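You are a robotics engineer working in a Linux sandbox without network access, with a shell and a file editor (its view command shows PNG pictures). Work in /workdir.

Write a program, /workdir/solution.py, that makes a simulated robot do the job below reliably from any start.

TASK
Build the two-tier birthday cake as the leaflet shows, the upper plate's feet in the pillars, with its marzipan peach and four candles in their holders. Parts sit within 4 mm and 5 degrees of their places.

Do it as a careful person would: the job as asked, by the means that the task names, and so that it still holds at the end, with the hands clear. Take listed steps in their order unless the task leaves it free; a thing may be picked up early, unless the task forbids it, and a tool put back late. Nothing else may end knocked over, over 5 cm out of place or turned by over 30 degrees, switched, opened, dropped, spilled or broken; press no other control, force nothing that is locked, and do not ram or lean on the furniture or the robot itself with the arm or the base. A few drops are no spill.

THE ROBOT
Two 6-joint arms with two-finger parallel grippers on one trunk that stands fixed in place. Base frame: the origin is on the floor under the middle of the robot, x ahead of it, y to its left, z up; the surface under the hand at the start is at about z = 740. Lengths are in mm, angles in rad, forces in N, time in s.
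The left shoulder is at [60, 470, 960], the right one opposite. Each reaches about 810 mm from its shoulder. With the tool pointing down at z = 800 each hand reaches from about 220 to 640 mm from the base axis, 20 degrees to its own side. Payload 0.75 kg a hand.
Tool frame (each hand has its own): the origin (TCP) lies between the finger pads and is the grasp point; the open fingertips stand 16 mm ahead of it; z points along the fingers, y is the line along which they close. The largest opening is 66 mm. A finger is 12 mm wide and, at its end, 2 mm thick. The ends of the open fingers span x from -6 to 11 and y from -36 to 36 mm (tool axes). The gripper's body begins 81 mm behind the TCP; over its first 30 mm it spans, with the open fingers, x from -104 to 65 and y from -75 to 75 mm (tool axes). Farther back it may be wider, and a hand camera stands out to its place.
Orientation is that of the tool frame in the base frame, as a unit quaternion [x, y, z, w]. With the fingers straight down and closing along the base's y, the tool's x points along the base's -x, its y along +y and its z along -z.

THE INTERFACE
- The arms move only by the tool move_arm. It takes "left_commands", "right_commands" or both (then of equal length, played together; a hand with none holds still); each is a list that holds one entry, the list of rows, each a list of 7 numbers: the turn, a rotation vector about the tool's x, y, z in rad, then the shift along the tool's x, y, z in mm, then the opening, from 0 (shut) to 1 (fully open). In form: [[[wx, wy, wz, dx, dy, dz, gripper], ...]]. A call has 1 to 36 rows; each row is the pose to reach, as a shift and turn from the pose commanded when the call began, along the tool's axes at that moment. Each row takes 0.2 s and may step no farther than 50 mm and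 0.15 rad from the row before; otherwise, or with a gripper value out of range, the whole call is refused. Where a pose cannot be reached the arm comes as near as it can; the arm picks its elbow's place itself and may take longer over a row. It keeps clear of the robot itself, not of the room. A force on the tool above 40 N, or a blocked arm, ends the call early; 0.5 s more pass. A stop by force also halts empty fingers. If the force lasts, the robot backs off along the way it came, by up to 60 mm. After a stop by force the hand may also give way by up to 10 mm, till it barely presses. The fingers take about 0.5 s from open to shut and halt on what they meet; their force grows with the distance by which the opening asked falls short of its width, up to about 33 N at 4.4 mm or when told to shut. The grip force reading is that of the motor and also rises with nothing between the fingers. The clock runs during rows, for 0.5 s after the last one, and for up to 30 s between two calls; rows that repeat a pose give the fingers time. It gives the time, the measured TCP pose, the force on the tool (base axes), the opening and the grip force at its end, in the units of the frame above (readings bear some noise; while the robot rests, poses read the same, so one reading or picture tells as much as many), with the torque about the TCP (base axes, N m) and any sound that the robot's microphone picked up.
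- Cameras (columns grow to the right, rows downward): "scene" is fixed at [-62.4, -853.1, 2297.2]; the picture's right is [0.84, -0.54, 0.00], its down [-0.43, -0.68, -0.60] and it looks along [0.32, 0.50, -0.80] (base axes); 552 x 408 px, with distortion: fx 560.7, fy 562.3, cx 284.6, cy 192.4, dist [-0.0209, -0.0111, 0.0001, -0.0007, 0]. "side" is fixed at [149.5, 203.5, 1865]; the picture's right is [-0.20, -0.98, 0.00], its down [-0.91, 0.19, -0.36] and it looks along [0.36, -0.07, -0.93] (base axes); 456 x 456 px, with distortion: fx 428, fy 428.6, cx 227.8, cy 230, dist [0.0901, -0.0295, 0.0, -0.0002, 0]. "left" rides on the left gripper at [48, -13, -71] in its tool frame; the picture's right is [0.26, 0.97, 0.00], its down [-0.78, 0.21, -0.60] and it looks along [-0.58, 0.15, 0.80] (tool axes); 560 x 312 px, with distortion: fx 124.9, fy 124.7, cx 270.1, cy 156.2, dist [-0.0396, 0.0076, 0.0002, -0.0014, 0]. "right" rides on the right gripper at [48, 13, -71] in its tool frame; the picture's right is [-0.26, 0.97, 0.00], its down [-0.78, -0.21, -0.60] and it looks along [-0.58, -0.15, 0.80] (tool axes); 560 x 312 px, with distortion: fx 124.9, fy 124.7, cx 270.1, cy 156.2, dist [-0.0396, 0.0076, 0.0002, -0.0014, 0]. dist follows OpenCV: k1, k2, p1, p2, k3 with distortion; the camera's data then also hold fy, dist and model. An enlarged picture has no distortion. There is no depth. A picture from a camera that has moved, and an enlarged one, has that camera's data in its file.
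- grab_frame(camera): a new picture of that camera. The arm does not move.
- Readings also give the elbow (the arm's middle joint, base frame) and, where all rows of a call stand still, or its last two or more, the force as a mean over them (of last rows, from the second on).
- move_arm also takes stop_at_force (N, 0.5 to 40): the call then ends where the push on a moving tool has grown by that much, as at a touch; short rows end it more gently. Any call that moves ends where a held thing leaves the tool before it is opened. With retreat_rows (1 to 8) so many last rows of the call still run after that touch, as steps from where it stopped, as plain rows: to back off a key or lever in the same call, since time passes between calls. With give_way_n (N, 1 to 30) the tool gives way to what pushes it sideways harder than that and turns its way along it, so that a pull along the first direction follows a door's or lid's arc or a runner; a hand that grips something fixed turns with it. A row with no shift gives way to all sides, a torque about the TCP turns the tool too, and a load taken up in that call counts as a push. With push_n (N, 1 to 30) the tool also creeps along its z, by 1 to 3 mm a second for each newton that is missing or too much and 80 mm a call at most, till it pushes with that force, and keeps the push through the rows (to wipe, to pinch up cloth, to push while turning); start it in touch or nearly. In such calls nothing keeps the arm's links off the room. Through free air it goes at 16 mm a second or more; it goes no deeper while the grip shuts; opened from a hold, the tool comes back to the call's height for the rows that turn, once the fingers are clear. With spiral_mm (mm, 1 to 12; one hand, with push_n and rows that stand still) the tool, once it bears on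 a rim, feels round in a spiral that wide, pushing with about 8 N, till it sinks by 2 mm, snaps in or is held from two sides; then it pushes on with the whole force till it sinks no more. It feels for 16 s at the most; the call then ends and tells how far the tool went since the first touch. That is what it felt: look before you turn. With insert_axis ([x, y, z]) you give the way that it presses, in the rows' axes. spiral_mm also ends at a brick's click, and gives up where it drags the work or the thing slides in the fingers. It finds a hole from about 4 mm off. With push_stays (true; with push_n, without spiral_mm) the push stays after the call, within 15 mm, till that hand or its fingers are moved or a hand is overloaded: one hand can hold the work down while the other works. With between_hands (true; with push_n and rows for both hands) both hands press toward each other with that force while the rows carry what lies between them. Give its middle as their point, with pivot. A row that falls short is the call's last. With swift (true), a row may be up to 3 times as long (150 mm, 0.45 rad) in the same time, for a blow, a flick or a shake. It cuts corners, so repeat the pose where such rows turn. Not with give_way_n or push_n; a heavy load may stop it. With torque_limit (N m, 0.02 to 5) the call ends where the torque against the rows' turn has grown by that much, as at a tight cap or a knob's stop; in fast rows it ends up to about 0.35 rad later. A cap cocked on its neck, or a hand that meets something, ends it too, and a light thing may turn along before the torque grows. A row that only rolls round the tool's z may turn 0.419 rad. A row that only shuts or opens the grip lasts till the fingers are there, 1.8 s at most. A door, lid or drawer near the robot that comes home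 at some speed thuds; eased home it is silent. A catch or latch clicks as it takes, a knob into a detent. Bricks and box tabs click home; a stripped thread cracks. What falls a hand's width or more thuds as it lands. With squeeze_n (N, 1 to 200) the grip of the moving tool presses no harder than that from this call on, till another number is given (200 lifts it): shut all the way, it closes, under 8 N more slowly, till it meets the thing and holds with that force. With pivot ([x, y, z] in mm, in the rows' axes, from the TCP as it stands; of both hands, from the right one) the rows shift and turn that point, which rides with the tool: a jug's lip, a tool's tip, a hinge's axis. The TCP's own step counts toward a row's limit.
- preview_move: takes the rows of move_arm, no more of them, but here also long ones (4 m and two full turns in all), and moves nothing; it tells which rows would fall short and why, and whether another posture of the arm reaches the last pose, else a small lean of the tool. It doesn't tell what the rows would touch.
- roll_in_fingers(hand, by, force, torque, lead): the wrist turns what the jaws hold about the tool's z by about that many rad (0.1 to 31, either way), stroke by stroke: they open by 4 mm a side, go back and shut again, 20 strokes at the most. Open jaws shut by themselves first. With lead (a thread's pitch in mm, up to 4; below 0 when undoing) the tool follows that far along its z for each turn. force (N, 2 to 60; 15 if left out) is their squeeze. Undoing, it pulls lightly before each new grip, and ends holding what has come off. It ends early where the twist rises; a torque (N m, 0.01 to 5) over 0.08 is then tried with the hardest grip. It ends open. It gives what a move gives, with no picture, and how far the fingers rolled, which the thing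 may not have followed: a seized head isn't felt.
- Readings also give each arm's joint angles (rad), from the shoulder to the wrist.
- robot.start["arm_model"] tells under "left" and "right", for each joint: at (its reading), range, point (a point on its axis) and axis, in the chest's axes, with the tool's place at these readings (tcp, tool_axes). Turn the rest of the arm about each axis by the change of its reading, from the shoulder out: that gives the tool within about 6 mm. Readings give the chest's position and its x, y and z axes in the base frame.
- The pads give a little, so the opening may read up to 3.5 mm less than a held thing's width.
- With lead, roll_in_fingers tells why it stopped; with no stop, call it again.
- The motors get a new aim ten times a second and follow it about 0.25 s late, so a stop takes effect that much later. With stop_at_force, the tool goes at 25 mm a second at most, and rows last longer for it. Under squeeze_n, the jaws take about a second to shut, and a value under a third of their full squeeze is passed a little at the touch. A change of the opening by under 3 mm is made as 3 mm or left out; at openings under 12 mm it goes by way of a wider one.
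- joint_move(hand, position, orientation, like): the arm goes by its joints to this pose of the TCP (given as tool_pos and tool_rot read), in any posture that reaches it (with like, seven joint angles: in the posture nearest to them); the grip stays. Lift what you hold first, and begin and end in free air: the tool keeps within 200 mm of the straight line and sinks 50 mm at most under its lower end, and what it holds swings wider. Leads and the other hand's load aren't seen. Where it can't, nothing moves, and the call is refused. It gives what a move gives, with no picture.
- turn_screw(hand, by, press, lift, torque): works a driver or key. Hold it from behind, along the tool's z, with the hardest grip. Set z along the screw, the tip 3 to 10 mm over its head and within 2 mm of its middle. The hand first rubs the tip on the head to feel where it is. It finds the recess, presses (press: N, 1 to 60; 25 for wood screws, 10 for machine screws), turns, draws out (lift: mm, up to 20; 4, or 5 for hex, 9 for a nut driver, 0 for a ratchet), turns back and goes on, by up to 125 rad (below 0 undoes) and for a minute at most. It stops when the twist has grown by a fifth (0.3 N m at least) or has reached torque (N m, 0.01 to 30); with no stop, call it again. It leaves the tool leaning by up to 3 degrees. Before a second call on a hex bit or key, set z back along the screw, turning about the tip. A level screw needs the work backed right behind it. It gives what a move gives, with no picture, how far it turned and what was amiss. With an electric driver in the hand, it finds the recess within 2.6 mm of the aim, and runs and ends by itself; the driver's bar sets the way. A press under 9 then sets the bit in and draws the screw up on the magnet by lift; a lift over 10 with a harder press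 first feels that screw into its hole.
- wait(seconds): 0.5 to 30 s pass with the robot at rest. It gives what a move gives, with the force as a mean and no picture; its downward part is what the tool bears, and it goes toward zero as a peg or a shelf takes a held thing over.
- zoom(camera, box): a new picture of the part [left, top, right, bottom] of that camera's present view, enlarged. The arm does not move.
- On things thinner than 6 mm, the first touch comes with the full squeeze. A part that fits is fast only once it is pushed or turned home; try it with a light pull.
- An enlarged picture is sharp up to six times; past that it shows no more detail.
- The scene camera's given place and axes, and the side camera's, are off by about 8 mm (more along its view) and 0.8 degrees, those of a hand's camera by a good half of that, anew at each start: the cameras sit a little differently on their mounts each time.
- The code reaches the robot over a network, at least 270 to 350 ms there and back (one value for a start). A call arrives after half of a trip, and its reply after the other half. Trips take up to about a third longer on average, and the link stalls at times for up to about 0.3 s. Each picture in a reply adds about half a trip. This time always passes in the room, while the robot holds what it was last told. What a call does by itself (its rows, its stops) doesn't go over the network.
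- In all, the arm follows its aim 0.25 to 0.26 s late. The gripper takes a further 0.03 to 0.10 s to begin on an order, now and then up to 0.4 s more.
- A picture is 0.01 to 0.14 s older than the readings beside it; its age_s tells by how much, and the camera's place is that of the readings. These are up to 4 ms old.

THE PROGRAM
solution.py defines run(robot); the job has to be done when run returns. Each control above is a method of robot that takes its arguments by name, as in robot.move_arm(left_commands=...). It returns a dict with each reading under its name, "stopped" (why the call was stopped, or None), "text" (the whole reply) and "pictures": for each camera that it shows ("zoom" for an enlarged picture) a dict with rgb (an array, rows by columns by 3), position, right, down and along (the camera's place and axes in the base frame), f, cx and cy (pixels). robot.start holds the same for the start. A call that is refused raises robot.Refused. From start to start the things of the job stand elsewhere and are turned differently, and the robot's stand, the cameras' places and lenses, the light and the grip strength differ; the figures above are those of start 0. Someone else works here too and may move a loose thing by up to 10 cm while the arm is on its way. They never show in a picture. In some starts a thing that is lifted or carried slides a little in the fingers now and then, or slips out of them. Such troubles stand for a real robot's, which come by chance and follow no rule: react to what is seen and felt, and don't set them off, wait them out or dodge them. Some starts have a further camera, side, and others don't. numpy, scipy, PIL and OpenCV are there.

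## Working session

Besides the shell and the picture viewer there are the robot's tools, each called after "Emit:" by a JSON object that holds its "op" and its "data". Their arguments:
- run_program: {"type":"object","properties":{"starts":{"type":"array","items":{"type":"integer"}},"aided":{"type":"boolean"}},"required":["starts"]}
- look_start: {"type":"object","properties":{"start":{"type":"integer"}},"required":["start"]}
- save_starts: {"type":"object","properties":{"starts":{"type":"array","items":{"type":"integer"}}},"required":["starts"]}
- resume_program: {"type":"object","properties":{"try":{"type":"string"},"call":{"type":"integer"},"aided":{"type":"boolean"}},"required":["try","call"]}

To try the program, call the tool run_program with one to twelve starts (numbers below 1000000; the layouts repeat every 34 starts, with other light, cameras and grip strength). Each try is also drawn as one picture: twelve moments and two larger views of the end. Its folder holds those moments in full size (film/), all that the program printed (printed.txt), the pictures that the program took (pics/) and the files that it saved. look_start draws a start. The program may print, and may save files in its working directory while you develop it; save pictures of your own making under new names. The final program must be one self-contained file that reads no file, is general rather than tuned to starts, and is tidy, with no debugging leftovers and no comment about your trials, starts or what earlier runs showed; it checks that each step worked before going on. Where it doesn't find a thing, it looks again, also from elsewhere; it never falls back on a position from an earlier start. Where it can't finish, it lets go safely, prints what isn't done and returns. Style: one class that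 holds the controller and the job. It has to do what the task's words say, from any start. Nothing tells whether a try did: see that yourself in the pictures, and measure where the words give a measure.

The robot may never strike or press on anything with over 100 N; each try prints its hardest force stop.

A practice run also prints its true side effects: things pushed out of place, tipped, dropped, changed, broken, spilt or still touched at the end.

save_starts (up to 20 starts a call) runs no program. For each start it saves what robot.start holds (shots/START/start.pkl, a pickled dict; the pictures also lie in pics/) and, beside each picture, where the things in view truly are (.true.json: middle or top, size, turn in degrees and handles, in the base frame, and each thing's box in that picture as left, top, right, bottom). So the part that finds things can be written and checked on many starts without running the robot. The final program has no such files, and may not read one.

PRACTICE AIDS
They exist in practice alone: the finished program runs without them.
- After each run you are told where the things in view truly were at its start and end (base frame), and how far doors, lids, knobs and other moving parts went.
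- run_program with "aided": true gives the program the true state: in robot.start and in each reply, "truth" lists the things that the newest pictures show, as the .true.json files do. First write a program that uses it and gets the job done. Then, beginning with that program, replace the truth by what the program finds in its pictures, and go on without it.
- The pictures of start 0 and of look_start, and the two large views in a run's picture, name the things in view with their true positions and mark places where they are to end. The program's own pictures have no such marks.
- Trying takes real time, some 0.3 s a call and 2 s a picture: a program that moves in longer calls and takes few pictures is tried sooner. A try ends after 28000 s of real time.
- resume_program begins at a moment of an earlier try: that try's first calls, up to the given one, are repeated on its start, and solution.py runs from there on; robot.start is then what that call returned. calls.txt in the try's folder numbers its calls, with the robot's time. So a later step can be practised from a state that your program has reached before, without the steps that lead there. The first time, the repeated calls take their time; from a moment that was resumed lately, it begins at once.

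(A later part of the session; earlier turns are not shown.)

View /workdir/v.png

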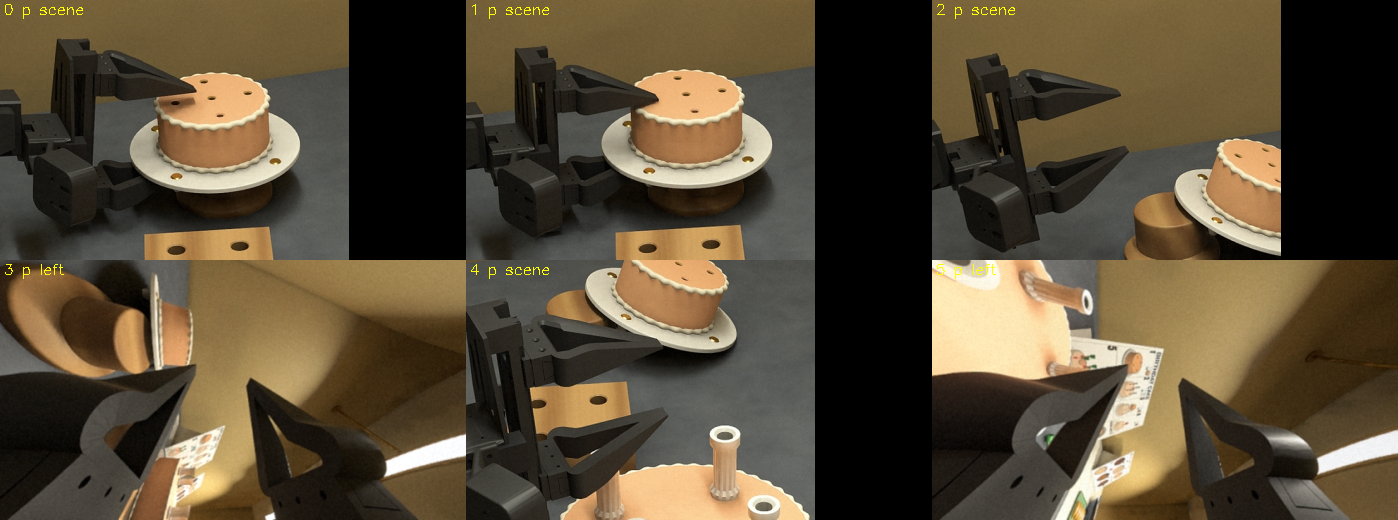

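```bash
cd /workdir && ls && wc -l src/*.py dev.py solution.py
```

```text
__pycache__
base.py
build.py
cake.py
cal1.py
cal2.pkl
cal2.py
cal3.py
cal4.py
dev.py
kin.py
mont.py
off.py
pics
runs
shots
show.py
solution.py
src
start0
summ.py
summ.txt
truth.py
v.png
v1.png
  197 src/10_geometry.py
  121 src/20_vision.py
  179 src/40_motion.py
   85 dev.py
   23 solution.py
  605 total
```

```bash
cd /workdir && cat src/10_geometry.py src/20_vision.py
```

```text
"""Builds the two-tier birthday cake of the leaflet.

Lengths are in mm and angles in rad. Poses are 4 x 4 matrices in the base frame.
"""
import itertools
from types import SimpleNamespace as Record

import cv2
import numpy as np
from scipy import ndimage
from scipy.optimize import least_squares
from scipy.spatial.transform import Rotation

UP = np.array([0.0, 0.0, 1.0])
TABLE = 740.0

# The arms. The third of the seven joint readings is a dummy.
JOINTS = [0, 1, 3, 4, 5, 6]
UPPER_ARM, FOREARM, HAND, ELBOW_BEND = 305.85, 300.0, 199.7, 0.196
FRICTION = np.array([3.2, 20.0, 7.5, 4.0, 5.0, 4.0]) / 1000
SCATTER = np.array([0.7, 0.7, 1.2, 2.0, 2.0, 2.5]) / 1000
SOFTNESS = np.array([0.0, 47.5, 19.0, 45.0, 45.0, 0.0]) / 1e6
# Expected size of an arm's errors: joint offsets, sag, shift and tilt of its foot, camera mount.
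ARM_SPREAD = np.r_[0.01, 0.01, 0.01, 0.04, 0.05, 0.07, 0.01, 0.01, [8.0] * 3, 0.004, 0.004, [7.0] * 3, [0.007] * 3]
CAMERA_SPREAD = np.r_[[15.0] * 3, [0.02] * 3]


def ring(radius, count, first=0.0, height=0.0):
    """Points spaced evenly on a level circle."""
    angle = first + 2 * np.pi * np.arange(count) / count
    return np.c_[radius * np.cos(angle), radius * np.sin(angle), np.full(count, height)]


# Things that are known by the holes in their top; the origin of each is the middle of that top.
HOLES = {
    "large cake": Record(points=ring(60, 4, np.pi / 4), radius=7.7, top=822.0, size=75),
    "small cake": Record(points=np.vstack([ring(31, 4), np.zeros(3)]), radius=3.9, top=833.0, size=45),
}


# ---------------------------------------------------------------- geometry

def norm(v):
    return np.linalg.norm(v, axis=-1)


def unit(v):
    v = np.asarray(v, float)
    return v / np.maximum(norm(v), 1e-12)[..., None]


def turn(axis, angle):
    """Rotation matrices about the x, y or z axis (0, 1, 2)."""
    i, j = (axis + 1) % 3, (axis + 2) % 3
    matrix = np.zeros(np.shape(angle) + (3, 3))
    matrix[..., axis, axis] = 1
    matrix[..., i, i] = matrix[..., j, j] = np.cos(angle)
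    matrix[..., j, i] = np.sin(angle)
    matrix[..., i, j] = -np.sin(angle)
    return matrix


def spin(vector):
    return cv2.Rodrigues(np.asarray(vector, float))[0]


def spin_of(matrix):
    return Rotation.from_matrix(matrix).as_rotvec()


def swing(a, b):
    """The smallest rotation that takes direction a to direction b."""
    axis = np.cross(a, b)
    return spin(unit(axis if norm(axis) > 1e-9 else across(a)[0]) * angle_between(a, b))


def angle_between(a, b):
    return np.arctan2(norm(np.cross(a, b)), np.sum(np.multiply(a, b), axis=-1))


def across(axis):
    """Two unit vectors that are square to the axis and to each other."""
    first = unit(np.cross(UP if abs(axis[2]) < 0.95 else [0.0, 1.0, 0.0], axis))
    return np.array([first, np.cross(axis, first)])


def pose(rotation, position):
    matrix = np.zeros(np.broadcast_shapes(np.shape(rotation)[:-2], np.shape(position)[:-1]) + (4, 4))
    matrix[..., :3, :3], matrix[..., :3, 3], matrix[..., 3, 3] = rotation, position, 1
    return matrix


def shifted(frame, shift):
    return pose(frame[..., :3, :3], frame[..., :3, 3] + shift)


def nudged(frame, change):
    """The frame shifted by change[:3] and turned about its origin by change[3:]."""
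    return pose(spin(change[3:]) @ frame[:3, :3], frame[:3, 3] + change[:3])


def outward(frame, points):
    """Points of a frame in the frame around it."""
    points = np.asarray(points, float)
    if points.ndim == 1:
        return frame[..., :3, :3] @ points + frame[..., :3, 3]
    return points @ np.swapaxes(frame[..., :3, :3], -1, -2) + frame[..., None, :3, 3]


def inward(frame, points):
    """Points of the surrounding frame in the given one."""
    return (np.asarray(points, float) - frame[:3, 3]) @ frame[:3, :3]


def difference(goal, frame):
    """Shift and turn that lead from the frame to the goal."""
    return np.r_[goal[:3, 3] - frame[:3, 3], spin_of(goal[:3, :3] @ frame[:3, :3].T)]


def attitude(heading, slope, roll=0.0):
    """Tool axes for fingers that point along the heading and down by the slope."""
    return turn(2, heading) @ turn(1, np.pi / 2 + slope) @ turn(2, roll)


def bearing(vector):
    return np.arctan2(vector[..., 1], vector[..., 0])


def grid(*values):
    """Every combination of the values, as one flat array for each."""
    return [axis.ravel() for axis in np.meshgrid(*values, indexing="ij")]


# ---------------------------------------------------------------- arm kinematics

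def links(arm, q):
    """Elbow, wrist and tool pose of the ideal arm."""
    waist = turn(2, arm.side * q[..., 0])
    elbow = arm.shoulder + UPPER_ARM * (waist @ turn(1, q[..., 1] + ELBOW_BEND))[..., 2]
    forearm = waist @ turn(1, q[..., 1] + q[..., 2])
    wrist = elbow + FOREARM * forearm[..., 2]
    axes = forearm @ turn(2, arm.side * q[..., 3]) @ turn(1, q[..., 4]) @ turn(2, arm.side * q[..., 5])
    return elbow, wrist, pose(axes, wrist + HAND * axes[..., 2])


def joint_error(arm, q, errors):
    """How far the links stand from their motors: fixed offsets and sag under their own weight."""
    elbow, wrist, tool = links(arm, q)
    near = norm((elbow - arm.shoulder)[..., :2])
    far = norm(((wrist + tool[..., :3, 3]) / 2 - arm.shoulder)[..., :2])
    error = np.zeros_like(q) + errors[:6]
    error[..., 1] += errors[6] * ((far + 0.6 * near) / 600 - 1)
    error[..., 2] += errors[7] * ((far - near) / 350 - 1)
    return error


def droop(arm, q):
    """How far a command has to lie from the motor angles q for the soft joints to carry the arm."""
    _, wrist, tool = links(arm, q + np.vstack([np.zeros(6), 1e-3 * np.eye(6)]))
    height = (wrist[:, 2] + tool[:, 2, 3]) / 2
    return SOFTNESS * (height[1:] - height[0]) / 1e-3


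def footing(arm, errors):
    tilt = spin([errors[11], errors[12], 0])
    return pose(tilt, arm.shoulder - tilt @ arm.shoulder + errors[8:11])


def tool_pose(arm, q, errors=None):
    """Where the tool truly is at the motor angles q."""
    errors = arm.errors if errors is None else errors
    return footing(arm, errors) @ links(arm, q + joint_error(arm, q, errors))[2]


def posture(arm, tool, bend=1):
    """Motor angles for a true pose of the tool, the wrist bent down (1) or up (-1); NaN where out of reach."""
    tool = np.linalg.inv(footing(arm, arm.errors)) @ tool
    wrist = tool[..., :3, 3] - HAND * tool[..., :3, 2] - arm.shoulder
    fold = (norm(wrist) ** 2 - UPPER_ARM ** 2 - FOREARM ** 2) / (2 * UPPER_ARM * FOREARM)
    fold = np.where(np.abs(fold) < 1, np.arccos(np.clip(fold, -1, 1)), np.nan)
    lean = (np.arctan2(norm(wrist[..., :2]), wrist[..., 2])
            - np.arctan2(FOREARM * np.sin(fold), UPPER_ARM + FOREARM * np.cos(fold)))
    rest = np.swapaxes(turn(2, bearing(wrist)) @ turn(1, lean + fold), -1, -2) @ tool[..., :3, :3]
    q = np.stack([arm.side * bearing(wrist), lean - ELBOW_BEND, fold + ELBOW_BEND,
                  arm.side * np.arctan2(bend * rest[..., 1, 2], bend * rest[..., 0, 2]),
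                  bend * np.arccos(np.clip(rest[..., 2, 2], -1, 1)),
                  arm.side * np.arctan2(bend * rest[..., 2, 1], -bend * rest[..., 2, 0])], axis=-1)
    return q - joint_error(arm, q, arm.errors)


def ease(arm, q):
    """How far a posture is from the joints' ends, a straight elbow and a straight wrist; below 0 is too near."""
    room = np.minimum(q - arm.lowest, arm.highest - q).min(axis=-1) - 0.07
    room = np.minimum(room, np.minimum(q[..., 2] - 0.45, np.abs(q[..., 4]) - 0.2))
    return np.nan_to_num(room, nan=-1.0)


# ---------------------------------------------------------------- pictures

def stated_pose(picture):
    axes = np.array([picture["right"], picture["down"], picture["along"]]).T
    return pose(Rotation.from_matrix(axes).as_matrix(), picture["position"])


def as_view(camera, picture, frame):
    return Record(camera=camera, pose=frame, rgb=picture["rgb"].astype(np.float32),
                  focal=np.array([picture["f"], picture.get("fy", picture["f"])]),
                  centre=np.array([picture["cx"], picture["cy"]]), bend=picture.get("dist", (0, 0))[:2])


def project(view, points, frame=None):
    """Pixels of points; frame stands in for the view's own pose."""
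    local = inward(view.pose if frame is None else frame, points)
    flat = local[..., :2] / np.maximum(local[..., 2:], 1.0)
    square = np.minimum(np.sum(flat ** 2, axis=-1, keepdims=True), 8.0)
    return flat * (1 + view.bend[0] * square + view.bend[1] * square ** 2) * view.focal + view.centre


def rays(view, pixels):
    """Directions in which the pixels look."""
    flat = bent = (np.asarray(pixels, float) - view.centre) / view.focal
    for _ in range(6 if view.bend[0] else 0):
        square = np.sum(flat ** 2, axis=-1, keepdims=True)
        flat = bent / (1 + view.bend[0] * square + view.bend[1] * square ** 2)
    return unit(np.concatenate([flat, np.ones_like(flat[..., :1])], axis=-1)) @ view.pose[:3, :3].T


def on_plane(view, pixels, origin, normal=UP):
    """Where the pixels' rays meet a plane."""
    eye, along = view.pose[:3, 3], rays(view, pixels)
    return eye + along * (np.dot(origin - eye, normal) / (along @ normal))[..., None]


def scale_at(view, point):
    """Pixels per mm at a point."""
    return view.focal[0] / max(inward(view.pose, point)[2], 10.0)


def in_picture(view, pixels, margin=0):
    size = np.array(view.rgb.shape[1::-1])
    return np.all((pixels >= margin) & (pixels <= size - 1 - margin), axis=-1)


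def sample(image, pixels):
    return ndimage.map_coordinates(image, [pixels[..., 1], pixels[..., 0]], order=1, mode="nearest")


def fit_circle(points):
    """Centre, radius and misfit of the circle through most of the points."""
    keep = np.ones(len(points), bool)
    for _ in range(3):
        terms = np.linalg.lstsq(np.c_[2 * points[keep], np.ones(keep.sum())],
                                np.sum(points[keep] ** 2, axis=1), rcond=None)[0]
        distance = norm(points - terms[:2])
        miss = np.abs(distance - np.median(distance))
        keep = miss <= 3 * np.median(miss) + 1e-6
    return terms[:2], np.median(distance), np.percentile(miss, 75)


def find_holes(view, plane, radius):
    """Pixels of the middles of dark round holes of that radius in a plane of icing or wood."""
    smooth = cv2.GaussianBlur(view.rgb, (0, 0), 0.7)
    light = smooth.sum(axis=2) + 1
    width = int(np.clip(4 * radius * scale_at(view, plane[:3, 3]), 9, 151)) | 1
    dark = light < 0.6 * cv2.morphologyEx(light, cv2.MORPH_CLOSE, np.ones((width, width), np.uint8))
    _, _, stats, middles = cv2.connectedComponentsWithStats(dark.astype(np.uint8))
    small = (stats[:, 4] >= 5) & (stats[:, 2:4].max(axis=1) < width)
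    spokes, steps = ring(1.0, 36), radius * np.linspace(1.7, 0.3, 57)
    found = []
    for pixel in middles[small]:
        middle = inward(plane, on_plane(view, pixel, plane[:3, 3], plane[:3, 2]))
        around = project(view, outward(plane, middle + 1.55 * radius * spokes))
        if not in_picture(view, around).all():
            continue
        red, green, blue = smooth[tuple(np.round(around).astype(int).T[::-1])].T
        if np.mean((red > 1.1 * green) & (green > 1.1 * blue) & (red > 60)) < 0.85:
            continue
        for _ in range(2):
            level = sample(light, project(view, outward(plane, middle + steps[None, :, None] * spokes[:, None])))
            level /= level[:, :10].mean(axis=1, keepdims=True)
            edge = middle + steps[np.argmax(level < 0.86, axis=1), None] * spokes
            middle[:2], size, misfit = fit_circle(edge[:, :2])
        if 0.72 < size / radius < 1.28 and misfit < 0.1 * radius:
            found.append(project(view, outward(plane, middle)))
    return np.reshape(found, (-1, 2))


def match_pattern(seen, pattern, least, tolerance):
    """Ways to lay a flat pattern on points in a plane: (pose, pattern indices, point indices), the fullest only."""
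    matches = []
    for a, b in itertools.combinations(range(len(seen)), 2):
        for i, j in itertools.permutations(range(len(pattern)), 2):
            span, model = seen[b] - seen[a], pattern[j] - pattern[i]
            if abs(norm(span) - norm(model)) > tolerance:
                continue
            axes = turn(2, bearing(span) - bearing(model))
            frame = pose(axes, (seen[a] + seen[b] - axes @ (pattern[i] + pattern[j])) / 2)
            gaps = norm(outward(frame, pattern)[:, None] - seen)
            hit = np.flatnonzero(gaps.min(axis=1) < tolerance)
            if len(hit) >= least:
                matches.append((frame, hit, gaps.argmin(axis=1)[hit]))
    most = max((len(match[1]) for match in matches), default=0)
    return [match for match in matches if len(match[1]) == most]


def sight(view, name, guess, least=4, slack=0.06):
    """The holes of a thing in a view, matched in the way that is nearest to its guessed pose; or None."""
    model = HOLES[name]
    pixels = find_holes(view, guess, model.radius)
    seen = inward(guess, on_plane(view, pixels, guess[:3, 3], guess[:3, 2]))
    nearest = np.argsort(norm(seen))[:12]
    matches = match_pattern(seen[nearest], model.points, least, slack * model.size)
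    if not matches:
        return None
    frame, index, order = min(matches, key=lambda match: norm(outward(match[0], model.points) - model.points).sum())
    return Record(view=view, name=name, index=index, pixels=pixels[nearest][order], pose=guess @ frame)
```

```bash
cd /workdir && cat src/40_motion.py dev.py solution.py
```

```text
class CakeBuilder:
    """Controls the robot and builds the cake."""

    def __init__(self, robot):
        self.robot = robot
        self.reading = robot.start
        self.random = np.random.default_rng(0)
        self.lenses = {name: as_view(name, picture, stated_pose(picture))
                       for name, picture in robot.start["pictures"].items()}
        self.arms = {name: self.new_arm(name, side) for name, side in (("left", -1), ("right", 1))}
        self.fixed = {name: np.zeros(6) for name in self.lenses if name not in self.arms}
        self.places = {}
        self.sightings = []
        for arm in self.arms.values():
            self.relax(arm)

    def new_arm(self, name, side):
        model = self.robot.start["arm_model"][name]
        lowest, highest = np.array(model["range"])[JOINTS].T
        return Record(name=name, side=side, lowest=lowest, highest=highest,
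                      shoulder=np.add(model["point"][1], np.round(self.reading["chest position"])),
                      mount=np.linalg.inv(self.read_pose(name)) @ self.lenses[name].pose,
                      errors=np.zeros(len(ARM_SPREAD)), bias=np.zeros(6), friction=FRICTION.copy(),
                      command=None, opening=66.0, load=None)

    # ------------------------------------------------------------ readings

    def read_pose(self, name):
        return pose(Rotation.from_quat(self.reading[name + "_tool_rot"]).as_matrix(), self.reading[name + "_tool_pos"])

    def joints(self, arm, picture=None):
        """Motor angles, from the coarse joint readings together with the read poses of tool and camera."""
        q = np.array(self.reading[arm.name + "_joint angles"])[JOINTS]
        frames = links(arm, q + np.vstack([np.zeros(6), 1e-4 * np.eye(6)]))[2]
        weight = np.r_[[4.0] * 3, [900.0] * 3]
        slope = np.array([difference(frame, frames[0]) * weight / 1e-4 for frame in frames[1:]]).T
        poses = [self.read_pose(arm.name)]
        if picture is not None:
            poses.append(stated_pose(picture) @ np.linalg.inv(arm.mount))
        miss = sum(difference(frame, frames[0]) for frame in poses) * weight
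        return q + np.linalg.solve(len(poses) * slope.T @ slope + np.eye(6) / 0.0006 ** 2, slope.T @ miss)

    def tool(self, arm):
        return tool_pose(arm, self.joints(arm))

    def gap(self, arm):
        return self.reading[arm.name + "_finger_gap"]

    def other(self, arm):
        return self.arms["left" if arm.name == "right" else "right"]

    # ------------------------------------------------------------ motion

    def play(self, arm, commands, **options):
        """Sends motor angles as rows of move_arm. Tells why the call was stopped, if it was."""
        frames, steps = [links(arm, arm.command)[2]], [arm.command]
        waiting = list(commands)[::-1]
        while waiting:
            frame = links(arm, waiting[-1])[2]
            change = difference(frame, frames[-1])
            if norm(change[:3]) > 45 or norm(change[3:]) > 0.145 or np.abs(waiting[-1] - steps[-1]).max() > 0.2:
                waiting.append((waiting[-1] + steps[-1]) / 2)
            else:
                frames.append(frame)
                steps.append(waiting.pop())
        for first in range(0, len(frames) - 1, 20):
            local = np.linalg.inv(frames[first]) @ np.array(frames[first + 1:first + 21])
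            rows = np.c_[spin_of(local[:, :3, :3]), local[:, :3, 3], np.full(len(local), arm.opening / 66)]
            self.reading = self.robot.move_arm(**{arm.name + "_commands": [rows.tolist()]}, **options)
            arm.command = steps[first + len(local)]
            if self.reading["stopped"]:
                return self.reading["stopped"]
        return None

    def lead(self, arm, q, way):
        """The command that brings the joints to q against their friction and weight."""
        return q + droop(arm, q) + arm.bias + way * arm.friction

    def drive(self, arm, path):
        """Follows a path of motor angles through free air."""
        ways = np.clip(np.diff(np.vstack([self.joints(arm), path]), axis=0) / SCATTER, -1, 1)
        return self.play(arm, [self.lead(arm, q, way) for q, way in zip(path, ways)])

    def send(self, arm, command):
        frame = links(arm, command)[2]
        self.reading = self.robot.joint_move(hand=arm.name, position=frame[:3, 3].tolist(),
                                             orientation=Rotation.from_matrix(frame[:3, :3]).as_quat().tolist(),
                                             like=np.insert(command, 2, 0.0).tolist())
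        arm.command = command

    def step(self, arm, q, learn=1.0):
        """A short, exact move. Takes up the joints' slack first, and learns from where they come to rest."""
        start = self.joints(arm)
        way = np.clip((q - start) / SCATTER, -1, 1)
        taut = self.lead(arm, start, 0.7 * way)
        if np.max((taut - arm.command) * way) > 0.008:
            self.send(arm, taut)
        self.send(arm, self.lead(arm, q, way))
        miss = learn * np.clip(q - self.joints(arm), -0.012, 0.012)
        arm.bias += 0.4 * miss
        arm.friction = np.clip(arm.friction + 0.1 * miss * way, 0.6 * FRICTION, 1.5 * FRICTION)

    def relax(self, arm):
        self.send(arm, self.lead(arm, self.joints(arm), 0.0))

    # ------------------------------------------------------------ cameras

    def camera_pose(self, camera, q=None, errors=None):
        if camera in self.fixed:
            return nudged(self.lenses[camera].pose, self.fixed[camera] if errors is None else errors)
        arm = self.arms[camera]
        errors = arm.errors if errors is None else errors
        return tool_pose(arm, self.joints(arm) if q is None else q, errors) @ nudged(arm.mount, errors[13:])

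    def look(self, camera, points=None, margin=0.0):
        """A new view, enlarged to the points and a margin round them; None where they are out of sight."""
        lens = self.lenses[camera]
        if points is None:
            picture = self.robot.grab_frame(camera=camera)["pictures"][camera]
        else:
            frame, points = self.camera_pose(camera), np.atleast_2d(points)
            middle = points.mean(axis=0)
            if inward(frame, middle)[2] < 20 or not in_picture(lens, project(lens, middle, frame)):
                return None
            reach = margin * np.vstack([frame[:3, :3].T, -frame[:3, :3].T])
            pixels = project(lens, (points[:, None] + reach).reshape(-1, 3), frame)
            size = np.array(lens.rgb.shape[1::-1])
            span = size * np.clip((np.ptp(pixels, axis=0) / size).max(), 1 / 6, 0.9)
            corner = np.clip((pixels.min(axis=0) + pixels.max(axis=0) - span) / 2, 0, size - span)
            picture = self.robot.zoom(camera=camera, box=np.r_[corner, corner + span].tolist())["pictures"]["zoom"]
        q = self.joints(self.arms[camera], picture) if camera in self.arms else None
        view = as_view(camera, picture, self.camera_pose(camera, q))
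        view.joints = q
        return view

    def adjust(self):
        """Fits the errors of arms and cameras, and the places of the things, to all sightings of holes."""
        cameras = list(self.lenses)
        names = sorted({seen.name for seen in self.sightings})
        spreads = [ARM_SPREAD if camera in self.arms else CAMERA_SPREAD for camera in cameras]
        spreads += [np.array([100.0, 100.0, 0.3, 1.0])] * len(names)
        cuts = np.cumsum([len(spread) for spread in spreads])[:-1]
        spread = np.concatenate(spreads)
        groups = [[seen for seen in self.sightings if seen.view.camera == camera] for camera in cameras]

        def unpack(x):
            values = np.split(x * spread, cuts)
            return values, {name: nudged(self.places[name], np.r_[value[:3], 0, 0, value[3]])
                            for name, value in zip(names, values[len(cameras):])}

        def misfit(x):
            values, places = unpack(x)
            points = {name: outward(places[name], HOLES[name].points) for name in names}
            misses = [x]
            for camera, errors, group in zip(cameras, values, groups):
                if camera in self.fixed:
                    frames = [self.camera_pose(camera, errors=errors)] * len(group)
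                else:
                    frames = self.camera_pose(camera, np.reshape([seen.view.joints for seen in group], (-1, 6)), errors)
                for seen, frame in zip(group, frames):
                    miss = (project(seen.view, points[seen.name][seen.index], frame) - seen.pixels).ravel()
                    miss /= 0.3 + 0.15 * scale_at(seen.view, seen.pose[:3, 3])
                    misses.append(miss / (1 + np.mean(miss ** 2) / 4) ** 0.25)
            return np.concatenate(misses)

        for name in names:
            self.places[name][2, 3] = HOLES[name].top
        first = [self.arms[camera].errors if camera in self.arms else self.fixed[camera] for camera in cameras]
        result = least_squares(misfit, np.concatenate(first + [np.zeros(4 * len(names))]) / spread,
                               method="lm", ftol=1e-5)
        values, places = unpack(result.x)
        self.places.update(places)
        for camera, errors in zip(cameras, values):
            if camera in self.arms:
                self.arms[camera].errors = errors
            else:
                self.fixed[camera] = errors
        return np.sqrt(np.mean(result.fun[len(spread):] ** 2))

import sys,pickle,time,traceback,copy
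from cake import *
import cake
np.set_printoptions(precision=2,suppress=True,linewidth=200)
R=np.radians
class Dev(CakeBuilder):
    def __init__(s,robot,run=None):
        if run:
            s.__dict__.update(pickle.load(open(f'/workdir/runs/{run}/state.pkl','rb')));s.robot=robot;s.views=[];s.reading=robot.start;return
        s.views=[];s.tag='';s.log=[]
        super().__init__(robot)
        s.L,s.R=s.arms['left'],s.arms['right']
    def look(s,*a,**k):
        v=super().look(*a,**k)
        if v is not None:
            w=copy.copy(v);w.rgb=v.rgb.astype(np.uint8);w.tag=s.tag;w.tools={n:s.tool(a) for n,a in s.arms.items()};w.gaps={n:s.gap(a) for n,a in s.arms.items()};s.views.append(w)
        return v
    def goq(s,arm,q,seg=.5):
        q0=s.joints(arm);n=int(np.abs(q-q0).max()/seg)+1
        for x in np.linspace(q0,q,n+1)[1:]:
            s.send(arm,s.lead(arm,x,np.clip((x-s.joints(arm))/SCATTER,-1,1)))
            if s.reading['stopped']: print('STOP',s.reading['stopped'])
    def go(s,arm,T,bend=None,seg=.5):
        q=posture(arm,T,bend or np.sign(arm.command[4]))
        if ease(arm,q)<-.15: raise Exception(f'unreachable {T[:3,3]} {q}')
        s.goq(arm,q,seg);return True
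    def line(s,arm,T,step=15,learn=1.,pr=False):
        T0=s.tool(arm);d=difference(T,T0);n=int(max(norm(d[:3])/step,norm(d[3:])/.15)+.8) or 1
        for k in range(1,n+1):
            G=nudged(T0,d*k/n);s.to(arm,G,learn,pr)
    def to(s,arm,G,learn=1.,pr=True):
        s.step(arm,posture(arm,G,np.sign(arm.command[4])),learn);e=difference(s.tool(arm),G)
        if pr: print('  z%.1f'%G[2,3],e[:3].round(1),'%.1fdeg'%np.degrees(norm(e[3:])),s.reading[arm.name+'_contact_force'],s.gap(arm))
        if s.reading['stopped']: print('STOP',s.reading['stopped'])
        return e
    def grip(s,arm,w,**k):
        arm.opening=w;st=s.play(arm,[arm.command]*3,**k);print('grip',w,s.gap(arm),s.reading[arm.name+'_grip_force'],st)
    def watch(s,a,P,dist=(140,260),elev=(-.1,.3),az=None):
        N=4000;r=s.random
        h=(bearing(P-a.shoulder)+r.uniform(-.5,.5,N)) if az is None else az+r.uniform(-.15,.15,N)
        d=attitude(h,r.uniform(*elev,N))[...,2];D=r.uniform(*dist,(N,1));E=P-d*D
        A=attitude(h+r.uniform(-.8,.8,N),r.uniform(-.3,1.5,N),r.uniform(-1,1,N));T=pose(A,E-A@a.mount[:3,3]);Q=posture(a,T)
        C=T@a.mount;loc=np.einsum('nji,nj->ni',C[:,:3,:3],d);tl=np.einsum('nji,nj->ni',A,d)
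        ok=(ease(a,Q)>.05)&(loc[:,2]>.72)&(np.abs(tl[:,1])<.25)&(tl[:,0]>-.3)&(T[:,2,3]>880)
        i=np.flatnonzero(ok)[np.argmin(D[ok,0])];s.goq(a,Q[i]);s.relax(a)
    def true(s,name,near=None):
        r=s.robot.grab_frame(camera='scene')['truth']+s.robot.grab_frame(camera='side')['truth']
        L=[t for t in r if t['name']==name]
        if near is None: return L
        return min(L,key=lambda t:norm(np.array(t['centre'])-near)) if L else None
    def see(s,cam,name,margin=25,slack=.06):
        v=s.look(cam,outward(s.places[name],HOLES[name].points),margin)
        o=v and sight(v,name,s.places[name],slack=slack)
        if o: s.sightings.append(o)
        return o
    def quickcal(s,tr):
        for t in tr:
            if t['name'] in HOLES: s.places[t['name']]=pose(turn(2,R(t['yaw'])),[*t['centre'][:2],HOLES[t['name']].top])
        s.park={a.name:pose(attitude(0,R(70)),[330,-a.side*430,1030]) for a in s.arms.values()}
        for a in s.arms.values(): s.go(a,s.park[a.name])
        s.tag='cal'
        for c in s.fixed:
            for n in s.places: print(c,n,bool(s.see(c,n,50,.1)))
        C=s.places['large cake'][:3,3]
        for a in s.arms.values():
            N=600;r=s.random
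            A=attitude(bearing(C-a.shoulder)+r.uniform(-1,1,N),r.uniform(.4,1.5,N),r.uniform(-2,2,N))
            T=pose(A,C-A[...,2]*r.uniform(110,260,(N,1))+A[...,0]*10);Q=posture(a,T)
            ok=(ease(a,Q)>.05)&(T[:,2,3]>920)&(T[:,0,3]<C[0]);Q=Q[ok];ch=[s.joints(a)]
            for k in range(12): ch.append(Q[np.argmax(np.min(norm((Q[:,None]-np.array(ch))*[3,3,2,1,1,.5]),axis=1))])
            ch=ch[1:];n=0
            while ch:
                q=ch.pop(int(np.argmin(np.abs(np.array(ch)-s.joints(a)).max(1))));s.goq(a,q);s.relax(a)
                o=s.see(a.name,'large cake',45 if n<2 else 22,.25 if n<3 else .08);n+=bool(o)
                if o and n<=3: s.adjust()
                o2=a.name=='left' and n>3 and s.see(a.name,'small cake',20,.1)
                print(a.name,bool(o),bool(o2),end='; ')
            s.go(a,s.park[a.name])
        t=time.process_time();print('\nfit',s.adjust(),time.process_time()-t)
        for a in s.arms.values(): print(a.errors/ARM_SPREAD,a.bias*1000)
        print(s.fixed,{k:(v[:3,3],np.degrees(bearing(v[:3,0]))) for k,v in s.places.items()})
    def save(s):
        d={k:v for k,v in s.__dict__.items() if k not in('robot',)}
        for o in d['sightings']: o.view.rgb=o.view.rgb.astype(np.uint8)
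        pickle.dump(d,open('state.pkl','wb'))
import sys,os; sys.path.insert(0,'/workdir')
from dev import *
def run(robot):
    s=Dev(robot,'016_start13');a=s.L;a.opening=30
    try:
        s.relax(a)
        C=s.places['small cake'][:3,3].copy();C[2]=784;h=R(5);d=attitude(h,0)[:,2]
        def at(r,z,sl,g): A=attitude(h,R(sl),R(90));return pose(A,C-r*d+[0,0,z]-A@[3.3,-g/2,15.3])
        def tr(): t=s.true('small cake',C);print(t['centre'],t['tilt'],t['yaw'],s.reading['left_grip_force'])
        def pic(): s.look('scene',outward(s.tool(a),[0,0,0]),80)
        s.tag='p';s.line(a,at(85,-5,20,30),20);s.grip(a,66,squeeze_n=5)
        for r in (85,70,55,42): s.to(a,at(r,-7,9,66),1,0)
        for k in range(2):
            s.to(a,at(40,-8,9,66),1,0);s.to(a,at(32,-8,9,66),1,0)
            for r,z in ((33,1),(34,4),(39,4),(44,4),(44,-8)): s.to(a,at(r,z,9,66),1,0)
            tr()
        for r in (36,31,29,27): s.to(a,at(r,-7,9,66))
        print(s.true('wooden riser'))
        tr();pic();s.to(a,at(29,-4,7,66));s.relax(a);s.grip(a,55);s.to(a,at(29,-1,5,55));s.relax(a);s.grip(a,50);tr();pic()
        for z,sl in ((8,3),(12,1),(17,-1),(24,-3),(40,-3),(60,-3)): s.to(a,at(29,z,sl,50));print(s.reading['left_grip_force'])
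        tr();pic();s.look('left')
        s.go(a,at(29,150,-3,50),seg=.12);L=np.array([580,26.6,925]);A=attitude(R(5),R(-3),R(90));s.go(a,pose(A,L-A@[3.3,-25,27]),seg=.12);s.relax(a);tr();pic();s.look('left');robot.wait(seconds=.5)
    finally: s.save()
```

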